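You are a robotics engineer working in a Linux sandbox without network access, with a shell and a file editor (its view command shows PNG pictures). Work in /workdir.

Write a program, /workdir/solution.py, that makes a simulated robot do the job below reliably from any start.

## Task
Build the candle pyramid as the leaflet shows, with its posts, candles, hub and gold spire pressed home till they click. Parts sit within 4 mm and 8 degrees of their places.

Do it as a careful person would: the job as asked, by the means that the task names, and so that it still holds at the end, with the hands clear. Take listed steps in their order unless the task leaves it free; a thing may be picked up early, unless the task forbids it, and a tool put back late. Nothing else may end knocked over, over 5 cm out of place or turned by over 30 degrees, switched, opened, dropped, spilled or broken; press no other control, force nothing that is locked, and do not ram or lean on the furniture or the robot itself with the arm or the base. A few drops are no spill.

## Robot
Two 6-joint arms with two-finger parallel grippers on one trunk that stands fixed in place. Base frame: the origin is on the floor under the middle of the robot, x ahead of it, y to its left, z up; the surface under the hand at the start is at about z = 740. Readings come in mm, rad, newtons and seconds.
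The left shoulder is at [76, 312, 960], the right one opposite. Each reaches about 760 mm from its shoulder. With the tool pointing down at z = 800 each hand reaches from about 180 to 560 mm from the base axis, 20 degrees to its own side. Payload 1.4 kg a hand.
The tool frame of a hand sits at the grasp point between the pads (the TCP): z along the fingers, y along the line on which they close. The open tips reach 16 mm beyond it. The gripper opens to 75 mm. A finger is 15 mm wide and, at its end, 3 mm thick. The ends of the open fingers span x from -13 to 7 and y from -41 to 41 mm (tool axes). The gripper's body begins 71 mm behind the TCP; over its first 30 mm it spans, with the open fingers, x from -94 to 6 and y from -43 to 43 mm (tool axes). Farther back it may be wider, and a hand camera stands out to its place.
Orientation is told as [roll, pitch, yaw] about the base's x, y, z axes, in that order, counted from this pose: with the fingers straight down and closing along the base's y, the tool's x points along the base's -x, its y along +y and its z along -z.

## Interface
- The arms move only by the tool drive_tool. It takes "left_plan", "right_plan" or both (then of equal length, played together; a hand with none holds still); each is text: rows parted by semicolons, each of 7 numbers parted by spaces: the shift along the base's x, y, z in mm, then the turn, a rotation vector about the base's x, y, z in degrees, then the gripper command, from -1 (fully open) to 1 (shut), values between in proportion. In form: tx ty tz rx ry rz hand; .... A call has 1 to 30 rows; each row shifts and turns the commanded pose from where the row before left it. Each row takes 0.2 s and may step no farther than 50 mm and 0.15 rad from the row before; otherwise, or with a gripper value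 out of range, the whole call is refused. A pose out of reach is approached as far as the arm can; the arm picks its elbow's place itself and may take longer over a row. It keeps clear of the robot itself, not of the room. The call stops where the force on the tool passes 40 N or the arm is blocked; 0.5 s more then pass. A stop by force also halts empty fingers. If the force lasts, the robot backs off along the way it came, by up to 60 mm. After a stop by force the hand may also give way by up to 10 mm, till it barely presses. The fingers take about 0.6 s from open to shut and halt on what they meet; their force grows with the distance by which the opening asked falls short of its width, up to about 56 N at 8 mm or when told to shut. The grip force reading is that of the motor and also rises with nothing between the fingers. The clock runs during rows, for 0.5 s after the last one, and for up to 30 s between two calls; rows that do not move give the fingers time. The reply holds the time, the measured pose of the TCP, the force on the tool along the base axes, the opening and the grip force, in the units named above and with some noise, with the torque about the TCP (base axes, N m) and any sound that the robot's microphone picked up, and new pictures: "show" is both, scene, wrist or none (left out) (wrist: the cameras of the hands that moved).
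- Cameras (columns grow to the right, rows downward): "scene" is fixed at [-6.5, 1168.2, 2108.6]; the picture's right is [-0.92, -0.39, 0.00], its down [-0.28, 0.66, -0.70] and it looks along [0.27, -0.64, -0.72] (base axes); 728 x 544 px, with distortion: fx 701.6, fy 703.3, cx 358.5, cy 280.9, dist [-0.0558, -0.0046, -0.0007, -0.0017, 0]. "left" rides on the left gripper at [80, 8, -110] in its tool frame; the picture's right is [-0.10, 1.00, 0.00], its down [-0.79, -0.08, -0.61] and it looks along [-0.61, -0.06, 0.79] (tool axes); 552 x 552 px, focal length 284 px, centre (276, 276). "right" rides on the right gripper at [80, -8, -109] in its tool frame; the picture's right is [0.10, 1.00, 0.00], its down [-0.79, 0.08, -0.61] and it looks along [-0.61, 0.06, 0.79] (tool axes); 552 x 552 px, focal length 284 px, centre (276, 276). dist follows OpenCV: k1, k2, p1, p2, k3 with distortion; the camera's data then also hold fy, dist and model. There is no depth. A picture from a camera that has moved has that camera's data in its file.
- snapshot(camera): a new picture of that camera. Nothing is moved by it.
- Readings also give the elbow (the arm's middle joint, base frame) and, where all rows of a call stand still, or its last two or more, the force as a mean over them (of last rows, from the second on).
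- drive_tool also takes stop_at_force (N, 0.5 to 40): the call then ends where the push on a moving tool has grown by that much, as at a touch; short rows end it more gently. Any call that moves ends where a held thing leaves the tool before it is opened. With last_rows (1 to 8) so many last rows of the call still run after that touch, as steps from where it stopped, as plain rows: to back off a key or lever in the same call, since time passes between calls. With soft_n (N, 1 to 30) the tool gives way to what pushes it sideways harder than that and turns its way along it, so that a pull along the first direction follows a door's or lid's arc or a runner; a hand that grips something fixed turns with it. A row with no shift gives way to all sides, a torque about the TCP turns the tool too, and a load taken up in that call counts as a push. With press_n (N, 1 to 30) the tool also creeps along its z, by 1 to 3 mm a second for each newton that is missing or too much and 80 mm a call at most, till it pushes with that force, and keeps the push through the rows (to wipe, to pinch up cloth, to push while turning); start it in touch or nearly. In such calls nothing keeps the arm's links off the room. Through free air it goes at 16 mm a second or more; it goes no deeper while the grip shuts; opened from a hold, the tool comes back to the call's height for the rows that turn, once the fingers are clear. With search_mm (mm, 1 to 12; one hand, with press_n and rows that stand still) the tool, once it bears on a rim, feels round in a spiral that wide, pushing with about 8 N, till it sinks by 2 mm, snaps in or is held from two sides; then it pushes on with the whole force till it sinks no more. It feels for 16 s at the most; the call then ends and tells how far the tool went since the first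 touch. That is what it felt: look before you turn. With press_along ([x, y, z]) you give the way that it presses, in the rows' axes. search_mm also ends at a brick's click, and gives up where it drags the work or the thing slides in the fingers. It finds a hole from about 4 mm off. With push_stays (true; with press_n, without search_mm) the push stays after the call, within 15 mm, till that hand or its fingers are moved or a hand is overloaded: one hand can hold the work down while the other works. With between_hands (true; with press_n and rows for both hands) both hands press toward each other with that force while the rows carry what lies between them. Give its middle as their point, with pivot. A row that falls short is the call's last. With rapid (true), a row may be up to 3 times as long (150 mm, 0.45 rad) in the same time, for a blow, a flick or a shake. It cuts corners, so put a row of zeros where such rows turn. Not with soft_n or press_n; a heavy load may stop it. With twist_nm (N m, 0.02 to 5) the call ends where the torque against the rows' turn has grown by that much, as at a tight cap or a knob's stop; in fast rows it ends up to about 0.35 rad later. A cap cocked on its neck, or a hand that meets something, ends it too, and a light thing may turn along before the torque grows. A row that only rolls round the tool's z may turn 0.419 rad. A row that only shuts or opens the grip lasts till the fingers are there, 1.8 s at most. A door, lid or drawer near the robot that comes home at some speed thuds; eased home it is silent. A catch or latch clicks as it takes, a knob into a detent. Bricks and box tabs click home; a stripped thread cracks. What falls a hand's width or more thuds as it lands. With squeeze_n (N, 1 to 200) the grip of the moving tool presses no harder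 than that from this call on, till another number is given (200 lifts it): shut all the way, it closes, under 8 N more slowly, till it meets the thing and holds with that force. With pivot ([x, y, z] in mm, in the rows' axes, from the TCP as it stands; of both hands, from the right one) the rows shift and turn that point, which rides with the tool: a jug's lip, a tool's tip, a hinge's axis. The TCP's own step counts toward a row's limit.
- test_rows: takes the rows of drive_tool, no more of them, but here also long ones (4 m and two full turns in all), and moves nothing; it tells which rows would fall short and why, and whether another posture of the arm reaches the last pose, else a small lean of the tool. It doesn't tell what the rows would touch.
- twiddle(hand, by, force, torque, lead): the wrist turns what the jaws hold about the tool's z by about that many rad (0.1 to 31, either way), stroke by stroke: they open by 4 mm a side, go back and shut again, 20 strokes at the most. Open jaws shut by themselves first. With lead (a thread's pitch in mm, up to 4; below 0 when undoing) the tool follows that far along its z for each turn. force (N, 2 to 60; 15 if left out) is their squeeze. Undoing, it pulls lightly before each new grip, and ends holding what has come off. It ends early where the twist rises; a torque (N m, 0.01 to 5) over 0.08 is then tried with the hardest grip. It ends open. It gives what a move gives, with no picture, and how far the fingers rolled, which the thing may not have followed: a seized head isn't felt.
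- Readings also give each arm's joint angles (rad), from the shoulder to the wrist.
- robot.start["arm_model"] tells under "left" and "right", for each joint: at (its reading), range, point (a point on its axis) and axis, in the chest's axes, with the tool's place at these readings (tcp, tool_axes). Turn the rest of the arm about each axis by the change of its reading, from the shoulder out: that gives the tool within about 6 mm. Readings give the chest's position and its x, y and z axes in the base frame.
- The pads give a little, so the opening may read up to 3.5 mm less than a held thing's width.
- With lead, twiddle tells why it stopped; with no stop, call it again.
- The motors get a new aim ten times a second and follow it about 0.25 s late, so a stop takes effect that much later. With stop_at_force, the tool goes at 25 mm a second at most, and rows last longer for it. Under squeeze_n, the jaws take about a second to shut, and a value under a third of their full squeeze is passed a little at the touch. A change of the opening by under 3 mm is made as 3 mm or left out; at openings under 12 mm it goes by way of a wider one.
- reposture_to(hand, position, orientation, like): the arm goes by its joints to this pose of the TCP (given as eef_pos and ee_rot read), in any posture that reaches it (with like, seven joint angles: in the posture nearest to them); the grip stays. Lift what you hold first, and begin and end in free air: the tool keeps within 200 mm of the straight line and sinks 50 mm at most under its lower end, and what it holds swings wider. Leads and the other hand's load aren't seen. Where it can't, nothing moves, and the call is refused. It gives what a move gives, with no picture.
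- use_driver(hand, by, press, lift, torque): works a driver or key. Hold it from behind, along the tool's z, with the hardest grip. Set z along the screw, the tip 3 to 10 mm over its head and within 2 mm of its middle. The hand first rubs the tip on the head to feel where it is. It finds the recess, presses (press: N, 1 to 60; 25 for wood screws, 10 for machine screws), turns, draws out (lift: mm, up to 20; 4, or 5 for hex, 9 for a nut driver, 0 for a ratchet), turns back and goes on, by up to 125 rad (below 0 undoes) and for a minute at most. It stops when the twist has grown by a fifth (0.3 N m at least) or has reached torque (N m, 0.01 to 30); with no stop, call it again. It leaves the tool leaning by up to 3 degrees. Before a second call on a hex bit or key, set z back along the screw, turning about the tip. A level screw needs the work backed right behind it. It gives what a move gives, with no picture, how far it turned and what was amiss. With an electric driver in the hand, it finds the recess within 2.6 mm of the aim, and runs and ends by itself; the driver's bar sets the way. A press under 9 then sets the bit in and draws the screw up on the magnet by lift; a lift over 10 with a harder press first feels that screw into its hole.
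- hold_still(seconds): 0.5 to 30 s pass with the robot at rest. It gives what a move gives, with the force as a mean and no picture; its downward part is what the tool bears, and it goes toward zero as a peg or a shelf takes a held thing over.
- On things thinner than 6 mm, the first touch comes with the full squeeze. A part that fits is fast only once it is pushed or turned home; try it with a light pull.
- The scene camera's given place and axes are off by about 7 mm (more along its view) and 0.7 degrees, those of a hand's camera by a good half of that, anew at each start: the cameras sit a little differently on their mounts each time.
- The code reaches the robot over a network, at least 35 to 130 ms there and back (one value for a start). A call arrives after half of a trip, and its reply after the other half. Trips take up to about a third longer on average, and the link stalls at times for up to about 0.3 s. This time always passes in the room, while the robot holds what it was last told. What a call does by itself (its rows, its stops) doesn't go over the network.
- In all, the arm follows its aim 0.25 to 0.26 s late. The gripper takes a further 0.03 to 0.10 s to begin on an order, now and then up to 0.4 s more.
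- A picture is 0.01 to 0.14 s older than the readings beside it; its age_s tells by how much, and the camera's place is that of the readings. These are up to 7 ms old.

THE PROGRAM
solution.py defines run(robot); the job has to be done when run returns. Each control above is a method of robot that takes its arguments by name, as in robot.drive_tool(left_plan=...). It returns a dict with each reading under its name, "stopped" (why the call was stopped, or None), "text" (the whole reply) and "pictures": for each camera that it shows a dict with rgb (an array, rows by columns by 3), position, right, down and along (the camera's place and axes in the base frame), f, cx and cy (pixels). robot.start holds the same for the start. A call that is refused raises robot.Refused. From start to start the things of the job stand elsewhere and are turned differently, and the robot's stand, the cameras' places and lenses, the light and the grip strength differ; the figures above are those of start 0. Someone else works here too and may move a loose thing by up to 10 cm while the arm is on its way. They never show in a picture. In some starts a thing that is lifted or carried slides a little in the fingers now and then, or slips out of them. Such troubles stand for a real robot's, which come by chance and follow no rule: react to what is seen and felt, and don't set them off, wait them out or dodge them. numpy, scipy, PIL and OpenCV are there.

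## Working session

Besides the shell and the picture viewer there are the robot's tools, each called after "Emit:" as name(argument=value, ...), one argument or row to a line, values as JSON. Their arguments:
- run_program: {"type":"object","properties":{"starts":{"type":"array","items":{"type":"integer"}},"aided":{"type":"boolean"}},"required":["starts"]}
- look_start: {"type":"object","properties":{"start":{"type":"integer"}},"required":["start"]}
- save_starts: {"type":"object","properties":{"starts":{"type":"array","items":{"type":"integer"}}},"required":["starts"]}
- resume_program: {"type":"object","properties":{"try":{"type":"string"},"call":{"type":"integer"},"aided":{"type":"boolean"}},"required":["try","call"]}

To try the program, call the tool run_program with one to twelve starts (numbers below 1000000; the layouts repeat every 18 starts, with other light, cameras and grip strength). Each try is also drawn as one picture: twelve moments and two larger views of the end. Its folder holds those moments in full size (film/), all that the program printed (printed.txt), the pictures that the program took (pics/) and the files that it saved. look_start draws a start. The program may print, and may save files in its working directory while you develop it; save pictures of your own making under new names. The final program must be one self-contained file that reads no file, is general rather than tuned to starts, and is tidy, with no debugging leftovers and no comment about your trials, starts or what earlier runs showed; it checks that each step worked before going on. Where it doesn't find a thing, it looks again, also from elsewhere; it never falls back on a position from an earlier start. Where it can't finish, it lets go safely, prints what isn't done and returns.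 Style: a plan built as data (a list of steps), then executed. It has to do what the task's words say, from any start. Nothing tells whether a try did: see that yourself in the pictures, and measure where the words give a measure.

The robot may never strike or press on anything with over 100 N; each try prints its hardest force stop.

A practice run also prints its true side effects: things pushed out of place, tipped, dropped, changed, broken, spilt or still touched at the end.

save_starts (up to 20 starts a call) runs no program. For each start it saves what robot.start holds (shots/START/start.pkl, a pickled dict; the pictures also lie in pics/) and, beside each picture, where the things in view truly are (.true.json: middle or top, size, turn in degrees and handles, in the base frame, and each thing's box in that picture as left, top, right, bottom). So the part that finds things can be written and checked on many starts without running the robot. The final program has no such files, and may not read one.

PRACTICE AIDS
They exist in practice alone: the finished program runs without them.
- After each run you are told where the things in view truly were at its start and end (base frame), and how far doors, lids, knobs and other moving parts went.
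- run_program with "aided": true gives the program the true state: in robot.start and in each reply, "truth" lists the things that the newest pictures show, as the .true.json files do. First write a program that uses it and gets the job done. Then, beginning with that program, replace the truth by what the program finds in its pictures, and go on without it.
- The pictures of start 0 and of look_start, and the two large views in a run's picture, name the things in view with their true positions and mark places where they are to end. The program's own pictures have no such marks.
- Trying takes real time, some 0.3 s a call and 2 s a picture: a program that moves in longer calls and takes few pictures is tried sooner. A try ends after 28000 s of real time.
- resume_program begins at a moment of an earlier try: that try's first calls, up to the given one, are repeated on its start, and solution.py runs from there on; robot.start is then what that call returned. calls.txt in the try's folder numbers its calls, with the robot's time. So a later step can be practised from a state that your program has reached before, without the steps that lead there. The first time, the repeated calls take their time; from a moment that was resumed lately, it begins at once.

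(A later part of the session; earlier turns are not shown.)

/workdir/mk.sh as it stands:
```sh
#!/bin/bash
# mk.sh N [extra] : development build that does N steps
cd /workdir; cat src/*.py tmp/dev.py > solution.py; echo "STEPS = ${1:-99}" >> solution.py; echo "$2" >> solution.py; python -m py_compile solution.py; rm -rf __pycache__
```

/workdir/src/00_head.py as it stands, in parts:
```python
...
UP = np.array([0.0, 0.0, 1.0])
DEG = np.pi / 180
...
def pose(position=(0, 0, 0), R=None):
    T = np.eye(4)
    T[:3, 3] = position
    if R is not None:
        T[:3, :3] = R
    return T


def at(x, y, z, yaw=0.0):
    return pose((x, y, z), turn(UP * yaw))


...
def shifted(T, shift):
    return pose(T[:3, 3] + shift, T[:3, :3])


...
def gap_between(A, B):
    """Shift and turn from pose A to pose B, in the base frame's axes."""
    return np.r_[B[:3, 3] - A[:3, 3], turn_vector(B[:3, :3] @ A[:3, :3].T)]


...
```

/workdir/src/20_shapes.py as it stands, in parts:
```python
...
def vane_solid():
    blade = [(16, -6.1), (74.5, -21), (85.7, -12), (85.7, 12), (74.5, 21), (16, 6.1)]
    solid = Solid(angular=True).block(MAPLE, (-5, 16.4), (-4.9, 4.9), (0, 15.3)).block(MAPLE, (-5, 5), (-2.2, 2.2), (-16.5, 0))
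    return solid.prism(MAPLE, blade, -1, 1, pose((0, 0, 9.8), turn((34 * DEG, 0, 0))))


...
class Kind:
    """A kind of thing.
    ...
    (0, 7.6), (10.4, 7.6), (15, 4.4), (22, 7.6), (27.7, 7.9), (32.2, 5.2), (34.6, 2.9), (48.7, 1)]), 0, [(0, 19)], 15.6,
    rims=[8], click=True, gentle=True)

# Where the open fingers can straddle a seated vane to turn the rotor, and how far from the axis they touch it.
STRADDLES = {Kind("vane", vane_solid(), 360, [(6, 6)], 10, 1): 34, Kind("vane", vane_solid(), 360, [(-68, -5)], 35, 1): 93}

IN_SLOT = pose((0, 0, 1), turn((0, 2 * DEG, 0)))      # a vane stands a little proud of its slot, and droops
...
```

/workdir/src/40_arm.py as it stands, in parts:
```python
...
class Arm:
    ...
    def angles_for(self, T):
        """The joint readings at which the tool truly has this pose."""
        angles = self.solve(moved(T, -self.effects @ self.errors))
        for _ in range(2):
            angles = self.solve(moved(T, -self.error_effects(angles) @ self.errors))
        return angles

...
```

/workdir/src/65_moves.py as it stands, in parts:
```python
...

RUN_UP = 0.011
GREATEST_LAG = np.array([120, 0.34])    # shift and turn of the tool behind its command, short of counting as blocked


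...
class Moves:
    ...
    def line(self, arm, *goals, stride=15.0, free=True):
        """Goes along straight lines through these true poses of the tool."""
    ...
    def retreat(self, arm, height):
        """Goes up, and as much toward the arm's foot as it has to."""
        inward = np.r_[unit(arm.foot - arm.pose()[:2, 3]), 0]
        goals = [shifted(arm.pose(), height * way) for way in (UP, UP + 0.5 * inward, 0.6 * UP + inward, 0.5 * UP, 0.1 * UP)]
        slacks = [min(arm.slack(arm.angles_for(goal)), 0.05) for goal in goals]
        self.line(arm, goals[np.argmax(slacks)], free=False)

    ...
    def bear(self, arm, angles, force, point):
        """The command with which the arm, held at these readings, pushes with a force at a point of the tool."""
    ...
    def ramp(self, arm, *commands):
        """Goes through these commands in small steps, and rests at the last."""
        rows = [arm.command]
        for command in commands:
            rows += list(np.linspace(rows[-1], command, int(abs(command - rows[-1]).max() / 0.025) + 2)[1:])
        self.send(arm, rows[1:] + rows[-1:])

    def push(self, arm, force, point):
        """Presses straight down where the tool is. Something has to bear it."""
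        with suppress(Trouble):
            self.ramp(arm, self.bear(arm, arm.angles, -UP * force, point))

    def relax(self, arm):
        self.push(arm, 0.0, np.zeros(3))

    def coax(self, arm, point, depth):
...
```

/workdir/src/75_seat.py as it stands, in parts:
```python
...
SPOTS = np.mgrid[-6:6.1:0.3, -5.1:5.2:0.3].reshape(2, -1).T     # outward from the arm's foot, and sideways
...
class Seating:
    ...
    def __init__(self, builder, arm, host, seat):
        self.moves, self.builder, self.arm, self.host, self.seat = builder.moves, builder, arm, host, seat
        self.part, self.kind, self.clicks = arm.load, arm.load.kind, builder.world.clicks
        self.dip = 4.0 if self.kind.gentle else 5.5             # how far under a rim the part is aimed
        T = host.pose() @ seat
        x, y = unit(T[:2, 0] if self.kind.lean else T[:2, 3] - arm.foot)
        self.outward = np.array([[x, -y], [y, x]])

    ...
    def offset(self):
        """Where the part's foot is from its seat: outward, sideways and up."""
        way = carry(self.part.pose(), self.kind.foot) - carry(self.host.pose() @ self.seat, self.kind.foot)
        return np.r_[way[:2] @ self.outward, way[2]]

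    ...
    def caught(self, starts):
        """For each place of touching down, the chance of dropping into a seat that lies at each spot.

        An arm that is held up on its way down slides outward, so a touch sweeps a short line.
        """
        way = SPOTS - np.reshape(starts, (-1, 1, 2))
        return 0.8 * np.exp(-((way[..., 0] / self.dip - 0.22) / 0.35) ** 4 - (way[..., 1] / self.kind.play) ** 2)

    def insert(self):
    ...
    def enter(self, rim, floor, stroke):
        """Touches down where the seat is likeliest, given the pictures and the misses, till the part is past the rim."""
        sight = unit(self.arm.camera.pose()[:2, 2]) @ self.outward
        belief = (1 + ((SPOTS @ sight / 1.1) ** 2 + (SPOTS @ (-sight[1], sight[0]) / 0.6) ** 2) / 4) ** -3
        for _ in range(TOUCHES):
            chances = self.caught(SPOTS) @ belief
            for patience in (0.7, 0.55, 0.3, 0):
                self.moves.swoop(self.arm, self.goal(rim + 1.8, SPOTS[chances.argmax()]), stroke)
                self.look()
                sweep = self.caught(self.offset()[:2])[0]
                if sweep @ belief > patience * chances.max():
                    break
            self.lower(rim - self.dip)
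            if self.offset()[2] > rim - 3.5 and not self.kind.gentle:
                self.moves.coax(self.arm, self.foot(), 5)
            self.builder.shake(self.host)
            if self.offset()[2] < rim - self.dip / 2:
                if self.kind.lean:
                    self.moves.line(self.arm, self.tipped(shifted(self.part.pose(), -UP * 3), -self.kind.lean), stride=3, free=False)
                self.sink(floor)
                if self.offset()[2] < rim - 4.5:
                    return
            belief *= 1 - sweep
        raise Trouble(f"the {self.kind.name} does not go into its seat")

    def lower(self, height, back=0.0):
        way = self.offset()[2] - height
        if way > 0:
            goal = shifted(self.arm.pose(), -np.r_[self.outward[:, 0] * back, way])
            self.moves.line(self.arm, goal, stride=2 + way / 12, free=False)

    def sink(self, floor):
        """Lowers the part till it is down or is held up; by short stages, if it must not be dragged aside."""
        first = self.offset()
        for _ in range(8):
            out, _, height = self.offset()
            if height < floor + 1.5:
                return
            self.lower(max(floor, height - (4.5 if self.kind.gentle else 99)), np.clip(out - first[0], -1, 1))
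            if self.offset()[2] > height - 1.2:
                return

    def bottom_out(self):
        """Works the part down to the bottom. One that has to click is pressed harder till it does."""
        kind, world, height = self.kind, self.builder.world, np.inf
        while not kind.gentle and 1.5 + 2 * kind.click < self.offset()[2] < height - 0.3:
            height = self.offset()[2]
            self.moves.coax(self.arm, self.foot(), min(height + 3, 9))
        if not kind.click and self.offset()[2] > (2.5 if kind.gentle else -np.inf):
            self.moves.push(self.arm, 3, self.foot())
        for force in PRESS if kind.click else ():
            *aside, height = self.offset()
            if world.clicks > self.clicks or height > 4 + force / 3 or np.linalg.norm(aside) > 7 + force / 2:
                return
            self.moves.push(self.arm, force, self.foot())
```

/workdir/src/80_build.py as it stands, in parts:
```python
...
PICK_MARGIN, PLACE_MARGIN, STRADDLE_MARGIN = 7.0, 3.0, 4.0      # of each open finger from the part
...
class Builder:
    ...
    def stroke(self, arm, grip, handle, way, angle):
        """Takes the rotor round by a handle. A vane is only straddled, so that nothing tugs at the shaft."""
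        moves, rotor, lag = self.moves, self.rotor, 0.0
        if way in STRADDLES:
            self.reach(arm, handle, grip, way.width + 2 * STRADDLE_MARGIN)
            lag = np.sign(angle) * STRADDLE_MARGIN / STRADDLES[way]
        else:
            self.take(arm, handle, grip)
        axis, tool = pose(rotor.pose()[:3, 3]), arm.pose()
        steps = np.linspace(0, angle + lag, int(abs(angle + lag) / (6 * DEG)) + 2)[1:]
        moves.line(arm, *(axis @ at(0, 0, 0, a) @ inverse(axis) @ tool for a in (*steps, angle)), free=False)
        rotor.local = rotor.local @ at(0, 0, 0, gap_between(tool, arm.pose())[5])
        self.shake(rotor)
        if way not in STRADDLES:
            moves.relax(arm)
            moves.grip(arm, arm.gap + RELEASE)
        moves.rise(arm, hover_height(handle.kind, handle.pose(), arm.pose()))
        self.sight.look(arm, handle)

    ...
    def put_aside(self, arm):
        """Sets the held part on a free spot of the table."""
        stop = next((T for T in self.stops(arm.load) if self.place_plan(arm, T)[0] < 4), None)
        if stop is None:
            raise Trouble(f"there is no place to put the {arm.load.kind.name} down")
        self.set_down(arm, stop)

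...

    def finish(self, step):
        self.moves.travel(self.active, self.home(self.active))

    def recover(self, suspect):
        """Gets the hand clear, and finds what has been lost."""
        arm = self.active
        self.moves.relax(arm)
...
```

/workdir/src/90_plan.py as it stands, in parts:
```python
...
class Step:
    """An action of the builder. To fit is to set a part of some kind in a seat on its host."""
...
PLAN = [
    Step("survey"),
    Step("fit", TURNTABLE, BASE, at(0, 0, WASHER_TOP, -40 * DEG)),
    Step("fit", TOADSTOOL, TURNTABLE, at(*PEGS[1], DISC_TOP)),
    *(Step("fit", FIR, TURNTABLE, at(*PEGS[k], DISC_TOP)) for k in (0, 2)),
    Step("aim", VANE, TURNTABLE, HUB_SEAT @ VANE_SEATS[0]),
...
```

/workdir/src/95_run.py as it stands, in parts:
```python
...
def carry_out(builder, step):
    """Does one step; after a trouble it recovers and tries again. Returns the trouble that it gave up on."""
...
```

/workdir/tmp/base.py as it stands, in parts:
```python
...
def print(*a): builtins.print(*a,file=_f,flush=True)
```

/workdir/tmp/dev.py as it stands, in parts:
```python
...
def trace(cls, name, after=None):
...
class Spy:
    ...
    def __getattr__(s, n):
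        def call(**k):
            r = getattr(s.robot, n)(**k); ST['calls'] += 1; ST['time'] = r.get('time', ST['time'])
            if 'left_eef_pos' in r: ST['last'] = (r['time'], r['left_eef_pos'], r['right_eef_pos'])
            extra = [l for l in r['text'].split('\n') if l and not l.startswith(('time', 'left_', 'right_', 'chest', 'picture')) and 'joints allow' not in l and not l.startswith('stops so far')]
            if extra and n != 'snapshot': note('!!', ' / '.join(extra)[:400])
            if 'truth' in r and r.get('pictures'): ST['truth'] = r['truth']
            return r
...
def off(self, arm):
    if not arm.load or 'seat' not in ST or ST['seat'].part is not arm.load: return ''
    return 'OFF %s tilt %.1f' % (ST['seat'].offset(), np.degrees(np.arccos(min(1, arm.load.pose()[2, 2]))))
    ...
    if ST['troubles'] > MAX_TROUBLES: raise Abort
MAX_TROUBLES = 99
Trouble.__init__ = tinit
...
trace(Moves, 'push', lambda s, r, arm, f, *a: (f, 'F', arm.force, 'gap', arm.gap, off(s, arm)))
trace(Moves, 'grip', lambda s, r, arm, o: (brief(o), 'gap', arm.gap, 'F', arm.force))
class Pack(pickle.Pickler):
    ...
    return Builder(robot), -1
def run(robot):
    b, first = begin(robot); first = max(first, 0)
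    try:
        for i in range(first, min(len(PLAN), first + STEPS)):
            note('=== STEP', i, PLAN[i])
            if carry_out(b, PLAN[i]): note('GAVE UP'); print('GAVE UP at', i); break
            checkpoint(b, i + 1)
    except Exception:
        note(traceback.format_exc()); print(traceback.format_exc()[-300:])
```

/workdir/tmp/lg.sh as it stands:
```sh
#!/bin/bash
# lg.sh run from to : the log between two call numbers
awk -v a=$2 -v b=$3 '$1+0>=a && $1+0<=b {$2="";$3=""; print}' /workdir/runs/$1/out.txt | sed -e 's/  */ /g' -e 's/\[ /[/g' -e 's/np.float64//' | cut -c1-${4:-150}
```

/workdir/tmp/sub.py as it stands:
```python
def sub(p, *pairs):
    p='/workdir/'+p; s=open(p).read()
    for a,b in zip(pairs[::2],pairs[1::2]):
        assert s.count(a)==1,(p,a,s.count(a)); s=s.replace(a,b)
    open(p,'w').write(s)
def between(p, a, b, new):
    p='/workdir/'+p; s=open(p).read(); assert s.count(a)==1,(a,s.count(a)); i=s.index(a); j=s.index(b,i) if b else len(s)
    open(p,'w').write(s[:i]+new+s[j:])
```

```bash
cd /workdir; tmp/lg.sh 025_start3 508 800 150 | grep -v "best_spin 0" | grep -v "^[0-9]* \(line\|travel\).*F \[[^]]*\] *$" | cut -c1-130
```

```text
508 === STEP 17 fit the vane
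508 fit fit the vane
508 misfit 506.54 aside -172.56 high 124.1 deg, clicks 7
508 aim fit the vane
508 turn_rotor -0.67 0.21
508 stroke_plan (1.65 right <-1.4 0.0 22.0 p44 h0> vane vane -1.26)
508 stroke right <-1.4 0.0 22.0 p44 h0> vane vane -1.26
508 reach right vane <-1.4 0.0 22.0 p44 h0> 18.00
509 travel right <465.6 -3.9 1004.6 p42 h66> [-0.14 -0.62 2.49] q3 1.23
510 look right vane 0.85/47
512 look right vane 0.82/42 base 0.91/10
517 look right vane 0.55/67
517 stroke_plan (0.23 right <71.4 -0.0 12.1 p29 h180> vane vane -0.22)
517 stroke right <71.4 -0.0 12.1 p29 h180> vane vane -0.22
517 reach right vane <71.4 -0.0 12.1 p29 h180> 43.00
518 travel right <418.4 -103.7 993.3 p32 h64> [-0.62 -1.36 3.18] q3 1.55
519 look right vane 0.88/75 base 0.80/126
521 look right vane 0.85/65 base 0.81/143
525 look right vane 0.86/79 base 0.82/133
525 pick right vane <-1.4 0.0 19.5 p44 h0>
525 reach right vane <-1.4 0.0 19.5 p44 h0> 24.00
526 travel right <338.4 -361.8 829.0 p42 h0> [1.06 -1.8 -0.64] q3 2.74
527 look right vane 0.46/44 base 0.71/55
529 look right vane 0.59/45 base 0.61/56
531 grip 0.00 gap 9.1 F [-0.11 -0.2 1.27]
533 look right vane 0.72/36 base 0.69/55 hand [11.59 -0.04 13.74]
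533 seating
534 travel right <470.0 -1.3 994.9 p36 h56> [-1.77 -2.06 -2.97] q3 1.13
535 look right vane 0.73/35 hub 0.83/94 base 0.90/14 OFF [-2.08 0.32 35.63] tilt 7.7 hand [11.75 -0.09 13.77]
535 enter 15.50 -1 11
537 look right vane 0.71/36 hub 0.83/72 base 0.89/19 OFF [-2.77 -0.39 18.2 ] tilt 6.0 hand [11.76 -0.04 13.69]
539 look right vane 0.71/42 hub 0.82/78 base 0.91/18 OFF [-2.12 0.31 21.19] tilt 6.6 hand [11.87 -0.15 13.63]
540 line <468.1 -2.8 967.0 p36 h57> err [2.31 1.94 4.1 ] F [0.1 -0.9 3. ] OFF [1.17 -0.76 15.57] tilt 5.9
542 look right vane 0.73/36 hub 0.83/83 base 0.90/18 OFF [-0.93 -0.2 21.23] tilt 6.6 hand [11.95 -0.21 13.55]
543 line <469.0 -2.0 967.0 p36 h57> err [0.27 0.65 0.43] F [0.5 -1.2 1.1] OFF [-0.16 -0.07 11.92] tilt 6.5
544 line <467.6 -3.9 964.6 p41 h57> err [-0.67 -0.18 1.57] F [1.2 1. 0.5] OFF [-0.72 0.25 10.49] tilt 1.6
544 sink -1
545 line <466.9 -4.1 961.6 p41 h57> err [-0.06 -0.02 0.91] F [-0.1 -0.1 1.2] OFF [-0.74 0.42 6.89] tilt 1.5
546 line <466.8 -4.1 958.0 p41 h57> err [0.16 0.07 2.39] F [-0.4 0.6 0.2] OFF [-0.47 0.33 4.78] tilt 1.3
547 line <466.9 -4.2 955.9 p41 h57> err [0.51 0.49 2.49] F [0.9 -0.1 0.5] OFF [0.04 0.16 2.76] tilt 1.2
548 line <467.0 -4.3 954.7 p41 h57> err [-0.44 0.11 0.49] F [-1.1 -0.6 0.5] OFF [-1.01 0.61 -0.51] tilt 1.4
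548 bottom_out
548 let_go right hub
549 push 0.0 F [0.2 1.1 -0.5] gap 9.1 OFF [-0.93 0.3 0.31] tilt 1.4
550 grip 16.60 gap 17.2 F [1.03 0.47 0.42]
552 look right vane 0.85/54
552 misfit 0.96 aside 0.18 high 0.9 deg, clicks 7
553 CHECKPOINT before step 18 call 553 real 850 s
553 === STEP 18 fit the vane
553 fit fit the vane
553 misfit 508.78 aside -172.50 high 117.7 deg, clicks 7
553 aim fit the vane
553 turn_rotor -1.83 0.21
553 stroke_plan (0.69 right <73.4 -0.0 11.7 p37 h180> vane vane -1.26)
553 stroke right <73.4 -0.0 11.7 p37 h180> vane vane -1.26
553 reach right vane <73.4 -0.0 11.7 p37 h180> 43.00
554 travel right <406.5 -99.6 992.7 p39 h57> [1.11 -1.64 3.87] q3 1.77
555 look right vane 0.88/63 base 0.84/68
557 look right vane 0.87/68 base 0.81/132
562 look right vane 0.80/64 base 0.88/90
562 pick right vane <-1.4 0.0 19.5 p44 h0>
562 reach right vane <-1.4 0.0 19.5 p44 h0> 24.00
563 travel right <340.5 -315.9 829.1 p41 h0> [3.11 -1.86 -0.49] q3 2.76
564 look right vane 0.47/44 base 0.67/67
566 look right vane 0.51/50 base 0.60/59
569 grip 0.00 gap 8.8 F [-0.53 -0.14 0.56]
571 look right vane 0.70/37 base 0.64/64 hand [11.77 0. 15.13]
571 seating
572 travel right <470.8 -3.9 996.1 p37 h47> [-5.32 -4.43 4.33] q3 1.22
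573 look right vane 0.71/40 hub 0.83/61 base 0.90/11 OFF [-7.58 0.96 43.66] tilt 7.1 hand [12. -0.1 15.15]
573 enter 15.50 -1 11
575 look right vane 0.76/35 hub 0.83/45 base 0.90/16 OFF [-2.68 0.46 23.56] tilt 6.2 hand [12.09 -0.11 15.08]
577 look right vane 0.72/35 hub 0.85/48 base 0.90/14 OFF [-1.24 0.55 25.04] tilt 5.9 hand [12.19 -0.15 14.99]
578 line <468.9 -4.1 968.3 p37 h48> err [2.01 1.59 4.17] F [1.1 0.3 4.7] OFF [1.68 0.03 15.65] tilt 5.3
580 look right vane 0.71/37 hub 0.82/45 base 0.90/15 OFF [-0.99 0.81 22.66] tilt 6.3 hand [12.28 -0.17 14.89]
582 look right vane 0.75/38 hub 0.83/43 base 0.90/17 OFF [-1.18 0.84 19.02] tilt 6.5 hand [12.35 -0.15 14.81]
584 look right vane 0.73/36 hub 0.85/38 base 0.89/18 OFF [-1.36 -0.54 19.07] tilt 6.5 hand [12.39 -0.18 14.69]
585 line <469.9 -5.2 968.2 p37 h48> err [2.79 1.83 4.09] F [1.3 0.3 3.6] OFF [2.32 -1.54 15.56] tilt 5.7
587 look right vane 0.70/36 hub 0.84/38 base 0.89/18 OFF [-0.93 -1.36 17.92] tilt 6.6 hand [12.46 -0.14 14.66]
589 look right vane 0.74/34 hub 0.85/33 base 0.89/19 OFF [-0.53 0.01 15.98] tilt 6.9 hand [12.49 -0.1 14.63]
590 line <470.1 -4.2 968.2 p37 h48> err [2.54 1.77 3.71] F [0.5 0.2 1.9] OFF [2.99 -0.84 15.17] tilt 6.1
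592 look right vane 0.79/33 hub 0.83/34 base 0.89/19 OFF [-0.16 0.21 15.74] tilt 7.0 hand [12.51 -0.08 14.59]
593 line <470.2 -4.0 968.3 p37 h48> err [0.12 0.45 2.02] F [0.2 0.4 1.2] OFF [0.32 0.42 13.52] tilt 6.8
595 look right vane 0.72/36 hub 0.84/31 base 0.88/16 OFF [-2.24 -0.23 15.72] tilt 6.3 hand [12.54 -0.09 14.58]
596 line <471.6 -4.0 967.9 p38 h49> err [0.32 0.33 3.94] F [0.5 1.2 2.6] OFF [-1.55 -0.25 15.43] tilt 5.9
598 look right vane 0.68/38 hub 0.81/47 base 0.87/15 OFF [1.46 -1.84 18.64] tilt 7.2 hand [12.59 -0.09 14.51]
600 look right vane 0.74/34 hub 0.69/41 base 0.87/14 OFF [2.52 -1.42 14.73] tilt 6.1 hand [12.6 -0.1 14.48]
602 look right vane 0.74/38 hub 0.83/39 base 0.88/19 OFF [-1.25 -0.53 18.29] tilt 7.4 hand [12.67 -0.13 14.44]
603 line <470.7 -4.5 968.1 p36 h49> err [2.39 1.88 3.83] F [0.8 0.5 5. ] OFF [2.19 -1.17 15.29] tilt 6.7
605 look right vane 0.72/32 hub 0.82/36 base 0.90/16 OFF [-1.45 1.11 15.57] tilt 6.6 hand [12.69 -0.13 14.42]
606 line <470.6 -2.2 967.9 p37 h49> err [0.1 0.53 3.85] F [0.8 0.2 2.7] OFF [-0.85 1.34 15.34] tilt 6.4
608 look right vane 0.75/37 hub 0.82/53 base 0.88/14 OFF [1.44 -0.57 19.92] tilt 7.6 hand [12.76 -0.16 14.39]
609 line <472.0 -2.6 968.2 p37 h49> err [-1.02 -0.37 -1.79] F [1.1 0. 1.7] OFF [0.31 0.05 9.73] tilt 7.9
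610 line <468.9 -5.4 963.6 p41 h49> err [-0.15 0.52 -5.47] F [0.8 1.6 0. ] OFF [0.3 0.63 1.27] tilt 3.4
610 sink -1
611 line <468.8 -4.8 955.9 p41 h49> err [0.18 -0.09 1.27] F [1.6 1.5 -0.3] OFF [0.43 0.43 0.27] tilt 3.3
611 bottom_out
611 let_go right hub
612 push 0.0 F [-0.5 -0.1 -0.2] gap 9.0 OFF [0.53 0.55 -0.93] tilt 3.3
613 grip 16.50 gap 17.0 F [-0.27 -0.06 -0.1 ]
615 look right vane 0.83/49
615 misfit 1.28 aside -1.02 high 0.6 deg, clicks 7
616 CHECKPOINT before step 19 call 616 real 1179 s
616 === STEP 19 fit the vane
616 fit fit the vane
616 misfit 509.16 aside -172.57 high 109.9 deg, clicks 7
616 aim fit the vane
616 turn_rotor -2.80 0.21
616 stroke_plan (0.47 right <73.4 -0.0 11.7 p37 h180> vane vane -1.05)
616 stroke right <73.4 -0.0 11.7 p37 h180> vane vane -1.05
616 reach right vane <73.4 -0.0 11.7 p37 h180> 43.00
617 travel right <395.4 -92.7 992.5 p39 h49> [-0.52 0.59 -0.82] q3 1.84
618 look right vane 0.87/66 base 0.84/89
620 look right vane 0.86/70 base 0.83/130
624 look right vane 0.80/60 base 0.87/92
624 pick right vane <-1.4 0.0 19.5 p44 h0>
624 reach right vane <-1.4 0.0 19.5 p44 h0> 24.00
625 travel right <339.3 -499.1 829.7 p41 h0> [1.55 -3.32 -2.37] q3 2.42
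626 look right vane 0.59/48
628 look right vane 0.59/44
630 grip 0.00 gap 9.0 F [-0.27 -0.32 1.91]
632 look right vane 0.64/36 hand [12.05 0.04 14.46]
632 seating
633 travel right <470.0 -2.9 995.7 p35 h53> [-3.24 -1.99 -6.12] q3 1.16
634 look right vane 0.73/36 hub 0.84/50 base 0.90/17 OFF [-4.7 0.78 32.39] tilt 7.3 hand [12.24 0. 14.46]
634 enter 15.50 -1 11
636 look right vane 0.74/29 hub 0.77/28 base 0.90/22 OFF [-2.43 -0.09 16.64] tilt 6.3 hand [12.31 0.06 14.47]
638 look right vane 0.72/34 hub 0.76/37 base 0.89/18 OFF [-1.58 0.26 20.3 ] tilt 6.2 hand [12.39 0.07 14.42]
639 line <468.6 -3.8 967.9 p35 h52> err [1.94 1.68 4.1 ] F [0.4 0.2 4.8] OFF [1.36 -0.41 15.56] tilt 5.5
641 look right vane 0.75/38 hub 0.78/42 base 0.88/19 OFF [-1.03 -0.02 22.56] tilt 6.0 hand [12.44 0.04 14.29]
642 line <469.1 -3.6 967.9 p35 h52> err [2.43 2.28 3.95] F [0.4 -0.4 3.3] OFF [2.71 -0.74 15.41] tilt 5.2
644 look right vane 0.68/34 hub 0.76/35 base 0.90/21 OFF [-1.16 0.34 18.32] tilt 6.1 hand [12.48 -0.05 14.18]
646 look right vane 0.71/39 hub 0.80/42 base 0.90/17 OFF [0.06 -0.01 20.61] tilt 6.1 hand [12.57 -0.04 14.08]
647 line <469.9 -2.8 967.8 p35 h52> err [-0.28 0.45 0.32] F [0.5 -0.2 0.8] OFF [0.18 0.49 11.83] tilt 6.3
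648 line <467.8 -4.8 965.3 p40 h52> err [-0.16 1.27 2.17] F [1.5 1.5 -0.2] OFF [1.19 1.23 11. ] tilt 1.1
648 sink -1
649 line <467.6 -3.5 963.0 p40 h52> err [0.19 0.02 3.69] F [0.8 1.1 1.1] OFF [1.42 1.07 10.18] tilt 1.0
649 bottom_out
650 push 3 F [-0.5 -0.7 1.7] gap 9.0 OFF [-0.98 2.04 3.46] tilt 1.7
650 let_go right hub
651 push 0.0 F [0. -0.8 -0.5] gap 9.0 OFF [-0.61 2.05 4.44] tilt 1.5
652 grip 16.50 gap 16.0 F [0.64 0.54 0.22]
654 look right vane 0.76/59
654 misfit 2.32 aside 3.56 high 2.6 deg, clicks 7
654 TROUBLE the vane is not home
654 recover vane
655 push 0.0 F [1.4 0.3 0.3] gap 16.0
657 travel right <387.9 -50.8 940.7 p17 h35> [1.05 0.31 3.5 ] q3 1.43
658 look right base 0.68/183
658 search
658 fit fit the vane
658 misfit 1.15 aside 1.04 high 2.1 deg, clicks 7
658 reach right vane <-1.4 0.0 19.5 p44 h0> 24.00
659 travel right <467.5 -3.6 1003.1 p40 h55> [-2.78 2.48 -0.27] q3 1.27
660 look right vane 0.77/56
662 look right vane 0.73/46 base 0.90/11
665 grip 0.00 gap 8.8 F [-1.21 -0.79 0.62]
665 seating
665 bottom_out
665 let_go right hub
666 push 0.0 F [-0.2 0.4 0.3] gap 8.8 OFF [1.1 0.14 1.24] tilt 3.3
667 grip 16.30 gap 16.8 F [0.31 0.48 0.36]
669 look right vane 0.82/47
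669 misfit 0.48 aside -0.32 high 0.7 deg, clicks 7
670 CHECKPOINT before step 20 call 670 real 1426 s
670 === STEP 20 fit the spire
670 fit fit the spire
670 misfit 461.88 aside -196.55 high 0.3 deg, clicks 7
670 pick right spire <-7.0 2.5 35.0 p44 h-20>
670 reach right spire <-7.0 2.5 35.0 p44 h-20> 29.60
671 travel right <580.6 -461.4 824.6 p44 h-19> [1.08 -2.35 -1.5 ] q3 1.62
672 look right spire 0.85/53
674 look right spire 0.87/57
679 grip 0.00 gap 14.6 F [0.07 -0.4 0.66]
681 look right spire 0.85/49 hand [20.22 -0.82 29.89]
681 seating
682 travel right <453.6 -26.6 1004.0 p44 h60> [-2.7 -0.39 -8.81] q3 1.47
683 look right spire 0.66/50 hub 0.85/28 base 0.91/13 OFF [-3.38 0.85 22.54] tilt 1.1 hand [20.32 -0.83 29.73]
683 enter 8 -1 11
685 look right spire 0.69/42 hub 0.81/25 OFF [-1.66 -0.23 9.26] tilt 0.9 hand [20.31 -0.91 29.63]
686 line <452.2 -27.5 975.8 p44 h60> err [0.65 0.85 5.41] F [-0.6 -1.1 5.6] OFF [-0.29 0.06 9.47] tilt 1.5
688 look right spire 0.68/42 hub 0.88/25 OFF [-0.45 -0.24 13.29] tilt 0.3 hand [20.36 -0.92 29.57]
689 line <451.9 -27.3 975.8 p44 h60> err [-0.61 -0.04 0.84] F [-0.1 0.2 0.2] OFF [-0.98 0.08 4.84] tilt 0.3
689 sink -1
690 line <451.3 -27.4 972.2 p44 h60> err [0.81 0.64 1.76] F [1.1 0. 2. ] OFF [0.31 0.12 2.14] tilt 0.7
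691 line <451.3 -27.3 970.8 p44 h60> err [1.99 1.43 3.42] F [1.2 1.4 1.4] OFF [2.28 0.14 2.5 ] tilt 1.5
691 bottom_out
692 push 7 F [1. 0.1 8.2] gap 14.6 OFF [1.98 -0.13 -0.02] tilt 1.3
693 push 12 F [-1. -0.5 13.8] gap 14.6 OFF [2.09 -0.49 -1.92] tilt 1.3
694 !! heard: snap
694 push 16 F [-1.5 -0.8 18.6] gap 14.4 OFF [1.9 -0.98 -4.62] tilt 1.3
694 let_go right hub
695 !! heard: pop
695 push 0.0 F [-0.6 -0.3 0.4] gap 14.4 OFF [5.41 -0.55 0.6 ] tilt 2.5
696 !! heard: snap
696 grip 21.90 gap 21.4 F [-0.11 0.33 0.46]
698 look right spire 0.59/40
698 misfit 3.33 aside -0.68 high 3.6 deg, clicks 8
699 CHECKPOINT before step 21 call 699 real 1552 s
699 === STEP 21 align the turntable
699 align align the turntable
699 turn_rotor 0.00 0.06
699 stroke_plan (0.54 right <71.4 -0.0 12.1 p29 h180> vane vane 1.35)
699 stroke right <71.4 -0.0 12.1 p29 h180> vane vane 1.35
699 reach right vane <71.4 -0.0 12.1 p29 h180> 43.00
700 travel right <364.9 -14.8 992.7 p32 h-4> [0.36 0.73 0.38] q3 1.39
701 look right vane 0.89/61 base 0.87/103
703 look right vane 0.85/66 base 0.85/127
709 look right vane 0.81/66 base 0.79/146
709 stroke_plan (1.00 right <73.4 -0.0 11.7 p37 h180> vane vane 1.45)
709 stroke right <73.4 -0.0 11.7 p37 h180> vane vane 1.45
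709 reach right vane <73.4 -0.0 11.7 p37 h180> 43.00
710 travel right <363.7 -32.3 992.7 p39 h6> [0.16 -0.49 2.06] q3 1.68
711 look right vane 0.88/62 base 0.87/96
713 look right vane 0.85/64 base 0.84/102
718 look right vane 0.82/61 base 0.79/81
718 stroke_plan (0.03 right <73.4 -0.0 11.7 p37 h180> vane vane 0.09)
718 stroke right <73.4 -0.0 11.7 p37 h180> vane vane 0.09
718 reach right vane <73.4 -0.0 11.7 p37 h180> 43.00
719 travel right <372.3 -60.6 992.4 p39 h25> [0.43 -1.34 0.48] q3 1.84
720 look right vane 0.87/62 base 0.84/96
722 look right vane 0.83/63 base 0.84/110
726 look right vane 0.83/61 base 0.82/85
726 stroke_plan (0.03 right <73.4 -0.0 11.7 p37 h180> vane vane 0.07)
726 stroke right <73.4 -0.0 11.7 p37 h180> vane vane 0.07
726 reach right vane <73.4 -0.0 11.7 p37 h180> 43.00
727 travel right <373.6 -62.3 992.4 p39 h26> [-0.05 -2.32 -3.13] q3 1.85
728 look right vane 0.85/59 base 0.83/87
730 look right vane 0.83/59 base 0.84/97
734 look right vane 0.87/64 base 0.83/88
734 stroke_plan (0.03 right <73.4 -0.0 11.7 p37 h180> vane vane 0.07)
734 stroke right <73.4 -0.0 11.7 p37 h180> vane vane 0.07
734 reach right vane <73.4 -0.0 11.7 p37 h180> 43.00
735 travel right <373.5 -62.8 992.5 p39 h27> [-0.93 -1.4 -3.99] q3 1.85
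736 look right vane 0.85/64 base 0.83/89
738 look right vane 0.83/66 base 0.84/93
742 look right vane 0.86/60 base 0.84/86
743 CHECKPOINT before step 22 call 743 real 1720 s
743 === STEP 22 finish
744 travel right <285.0 -330.0 1000.0 p14 h0> [0.1 -2.85 1.51] q3 1.94
745 CHECKPOINT before step 23 call 745 real 1724 s
```

View /workdir/runs/025_start3/film.png

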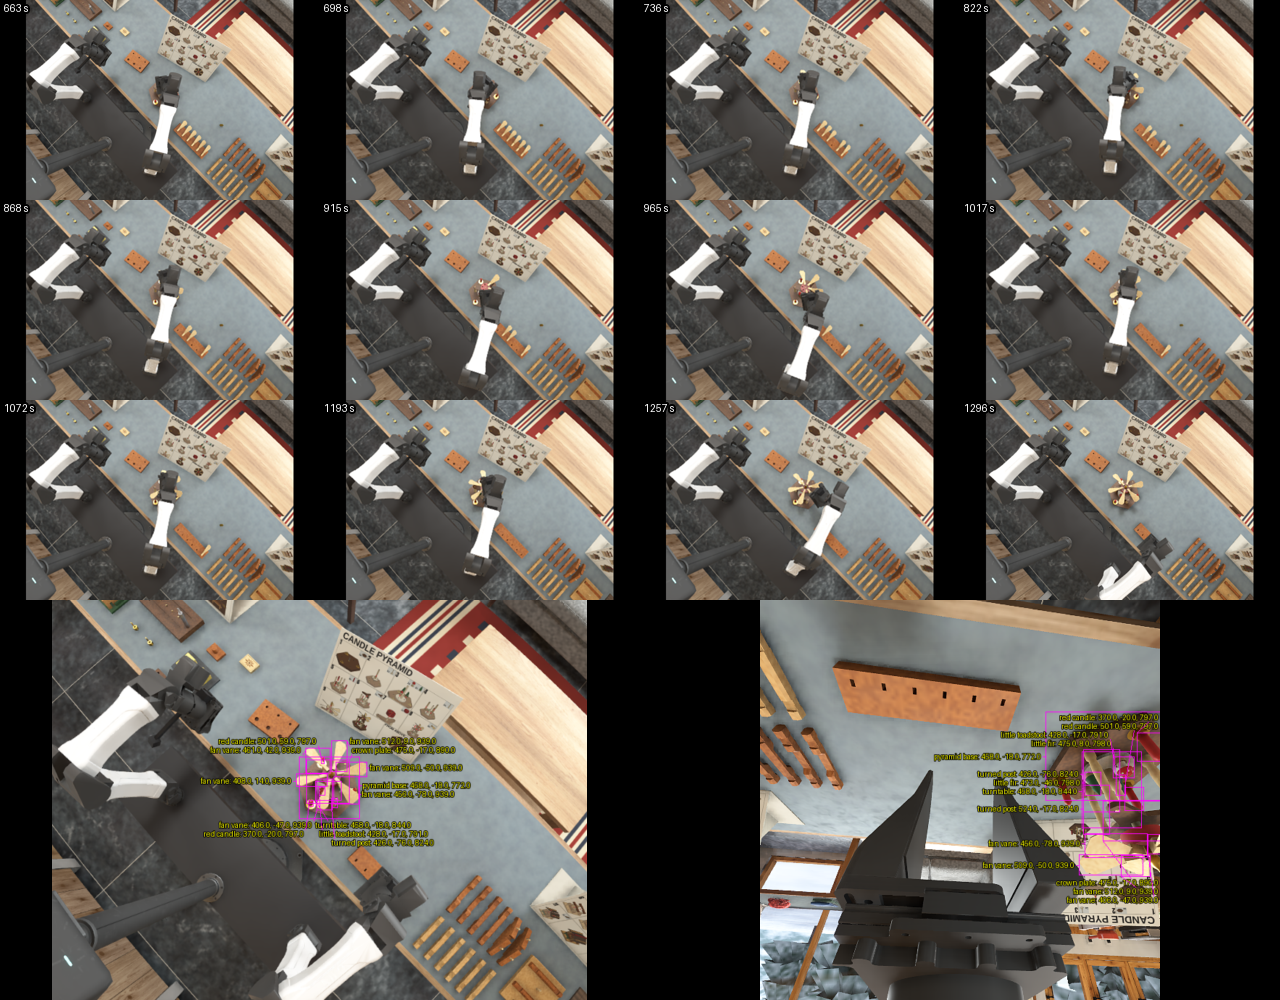

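```bash
cd /workdir && for r in 017_start0 017_start3 017_start5 017_start9 017_start12 016_start0 016_start3; do echo $r $(grep CHECKPOINT runs/$r/out.txt | awk '{print $9":"$11}' | tr '\n' ' '); done; for r in 017_start0 017_start5; do grep -B2 "push 0.0" runs/$r/out.txt | grep -A2 "push \(1[26]\|2[05]\)" | grep push | sed -e 's/  */ /g' | cut -d' ' -f1,4- | cut -c1-90; done | head -24
```

```text
017_start0 20:122 46:204 68:263 115:483 165:692 192:794 214:864 245:981 288:1168 311:1250 336:1341 366:1454 396:1606
017_start3 20:110 50:200 70:254 119:489 164:695 191:789 219:894 242:976 267:1088 295:1200 320:1299 349:1405 376:1547
017_start5 20:117 45:193 75:289 123:505 169:690 196:790 220:880 243:962 266:1059 294:1172 321:1274 362:1404 394:1581
017_start9 20:124 47:208 69:270 115:476 161:660 184:746 205:820 230:918 268:1083 290:1165 316:1269 344:1376 375:1539
017_start12 20:84 44:150 146:406 178:550 236:762 260:840 380:1442 408:1543 458:1766 486:1886 518:2021
016_start0 20:101
016_start3 20:101
187 push 16 F [-3.3 2.9 19.7] gap 13.3 OFF [-4.61 -1.37 -4.73] tilt 1.4
188 push 0.0 F [-2.1 2.6 3.8] gap 13.3 
209 push 16 F [-2.6 2.9 18.8] gap 13.4 OFF [-3.95 1.77 -5.95] tilt 1.3
210 push 0.0 F [-2.5 1.7 0.1] gap 13.4 
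240 push 12 F [-3. 2. 13.4] gap 13.4 OFF [-3.11 0.97 -3.42] tilt 0.9
241 push 0.0 F [-3.1 2.8 3.1] gap 13.4 
283 push 16 F [ 0.9 0.5 19.4] gap 12.6 OFF [-1.93 -2.47 -3.75] tilt 0.6
284 push 0.0 F [-1.4 -0.2 1.1] gap 12.6 
306 push 16 F [-4.4 1.9 18.9] gap 12.8 OFF [-3.68 2.86 -3.91] tilt 1.2
307 push 0.0 F [-2.5 0.7 0.4] gap 12.8 
331 push 12 F [-1. 1.2 13.4] gap 12.8 OFF [-2.44 0.78 -2.06] tilt 0.3
332 push 0.0 F [-1.4 1.1 0.3] gap 12.8 
391 push 20 F [-1.7 0.7 20.2] gap 56.1 OFF [-4.8 -3.04 -4.59] tilt 0.5
392 push 0.0 F [-0.6 -1. 1.2] gap 56.1 
191 push 12 F [-0.9 1.1 13.9] gap 13.3 OFF [-3.17 1.64 -3.35] tilt 1.1
192 push 0.0 F [-0.9 -0.3 -0.5] gap 13.3 
215 push 12 F [-0.6 1.1 13.6] gap 13.4 OFF [-1.82 2.58 -4.88] tilt 1.6
216 push 0.0 F [-1.3 -0.4 -0.7] gap 13.4 
238 push 12 F [-2.8 0.8 15.9] gap 13.3 OFF [-2.79 3.31 -3.44] tilt 1.2
239 push 0.0 F [ 0.7 0.1 -0.8] gap 13.3 
261 push 12 F [-3. -0.8 14.7] gap 12.8 OFF [-2.45 -3.09 -3.56] tilt 0.3
262 push 0.0 F [-0.8 0.1 -0.9] gap 12.8 
289 push 12 F [-0.9 1.8 15.4] gap 12.8 OFF [-1.44 2.44 -3.73] tilt 0.9
290 push 0.0 F [-1.3 0.1 -0.5] gap 12.8 
```

```bash
cd /workdir && cat > /tmp/e.py <<'EOF'
exec(open('/workdir/tmp/sub.py').read())
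sub('src/75_seat.py', '''        self.dip = 4.0 if self.kind.gentle else 5.5             # how far under a rim the part is aimed
''', '''        self.dip, self.past = (4.0, 1.4) if self.kind.gentle else (5.5, 2.7)    # under a rim: aimed at, and counted as in
''', '''        An arm that is held up on its way down slides outward, so a touch sweeps a short line.
        """
        way = SPOTS - np.reshape(starts, (-1, 1, 2))
        return 0.8 * np.exp(-((way[..., 0] / self.dip - 0.22) / 0.35) ** 4 - (way[..., 1] / self.kind.play) ** 2)
''', '''        An arm that is held up on its way down slides outward, so a touch on a firm host sweeps a short line.
        """
        way, (middle, half) = SPOTS - np.reshape(starts, (-1, 1, 2)), (0.3, 1.0) if self.kind.gentle else (1.2, 1.9)
        return 0.8 * np.exp(-((way[..., 0] - middle) / half) ** 4 - (way[..., 1] / self.kind.play) ** 2)
''', "if self.offset()[2] < rim - self.dip / 2:", "if self.offset()[2] < rim - self.past:",
'''        first = self.offset()
        for _ in range(8):
            out, _, height = self.offset()
            if height < floor + 1.5:
                return
            self.lower(max(floor, height - (4.5 if self.kind.gentle else 99)), np.clip(out - first[0], -1, 1))
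            if self.offset()[2] > height - 1.2:
                return
''', '''        first, stalls = self.offset(), 0
        for _ in range(8):
            out, _, height = self.offset()
            if height < floor + 2.5 or stalls > self.kind.gentle:
                return
            self.lower(max(floor, height - (5.5 if self.kind.gentle else 99)), np.clip(out - first[0], -1, 1))
            stalls = stalls + 1 if self.offset()[2] > height - 1.2 else 0
''', "self.offset()[2] > (2.5 if kind.gentle else -np.inf)", "self.offset()[2] > (1.5 if kind.gentle else -np.inf)")
sub('src/65_moves.py', '''        self.push(arm, 0.0, np.zeros(3))
''', '''        """Stops pushing. Under load the readings lie deeper than the tool does."""
        angles = arm.angles_for(shifted(arm.pose(), UP * FLEX * np.clip(arm.force[2] - 2, 0, 25)))
        with suppress(Trouble):
            self.ramp(arm, self.bear(arm, angles, np.zeros(3), np.zeros(3)))
''', "RUN_UP = 0.011\n", "RUN_UP = 0.011\nFLEX = 0.2                              # mm per newton\n")
sub('src/20_shapes.py', '''# Where the open fingers can straddle a seated vane to turn the rotor, and how far from the axis they touch it.
STRADDLES = {Kind("vane", vane_solid(), 360, [(6, 6)], 10, 1): 34, Kind("vane", vane_solid(), 360, [(-68, -5)], 35, 1): 93}
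''', '''# Where the open fingers can straddle a seated vane to turn the rotor; the degrees till they touch it, and till it follows.
STRADDLES = {Kind("vane", vane_solid(), 360, [(6, 6)], 10, 1): (7, 15),
             Kind("vane", vane_solid(), 360, [(-68, -5)], 35, 1): (2.5, 6.5)}
''', "rims=[8], click=True, gentle=True)", "rims=[9.5], click=True, gentle=True)")
sub('src/80_build.py', "moves, rotor, lag = self.moves, self.rotor, 0.0", "moves, rotor = self.moves, self.rotor\n        touch, lag = np.sign(angle) * np.array(STRADDLES.get(way, (0, 0))) * DEG",
 "            lag = np.sign(angle) * STRADDLE_MARGIN / STRADDLES[way]\n", "",
 "for a in (*steps, angle)), free=False)", "for a in (*steps, angle + lag - touch)), free=False)",
 "at(0, 0, 0, gap_between(tool, arm.pose())[5])", "at(0, 0, 0, gap_between(tool, arm.pose())[5] - lag + touch)")
sub('tmp/dev.py', "trace(Moves, 'grip'", "trace(Moves, 'relax', lambda s, r, arm: ('F', arm.force, off(s, arm)))\ntrace(Moves, 'grip'")
between('src/95_run.py', 'def run(robot):', None, '''def run(robot):
    builder = Builder(robot)
    for index, step in enumerate(PLAN):
        if carry_out(builder, step):
            print("Not done: " + ", ".join(map(str, PLAN[index:])))
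            carry_out(builder, Step("finish"))
            return
    print("The pyramid is built.")
''')
sub('src/80_build.py', '''    def finish(self, step):
''', '''    def finish(self, step):
        """Leaves the hands empty and clear of the work."""
        self.moves.retreat(self.active, 30)
        if self.active.load:
            self.put_aside(self.active)
''')
EOF
python /tmp/e.py; ./mk.sh 99 "MAX_TROUBLES = 8"; (python tmp/mock.py 4; grep -c TROUBLE /tmp/mock/out.txt; tail -3 /tmp/mock/out.txt) 2>&1 | cut -c1-200
```

```text
4 calls 363 time 703.7000000000002 real 61.20065712928772
0
361  699   61  === STEP 22 finish
362  701   61  line <417.5 -89.7 1023.0 p39 h27> err [-0.   -0.    0.16] F [-0.3 -0.3 -1. ] 
363  703   61  travel right <285.0 -330.0 1000.0 p14 h0> [-0.15  0.02 -0.02] q3 1.95
```

```bash
cd /workdir && df -h /workdir /tmp | cat; du -sh runs; free -g | head -2; python - <<'EOF'
exec(open('/workdir/tmp/sub.py').read())
sub('tmp/dev.py', "            r = getattr(s.robot, n)(**k); ST['calls'] += 1;", "            if ST['calls'] > MAX_CALLS: raise Abort\n            r = getattr(s.robot, n)(**k); ST['calls'] += 1;", "MAX_TROUBLES = 99", "MAX_TROUBLES = 99; MAX_CALLS = 1000")
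EOF
./mk.sh 99 "MAX_TROUBLES = 8"; ls runs/025_start3/pics | wc -l; du -sh runs/025_start3 runs/025_start3/pics
```

```text
Filesystem      Size  Used Avail Use% Mounted on
/dev/vda        252G  4.5G   77G   6% /
/dev/vda        252G  4.5G   77G   6% /
2.7G	runs
               total        used        free      shared  buff/cache   available
Mem:               3           0           3           0           0           3
150
118M	runs/025_start3
```

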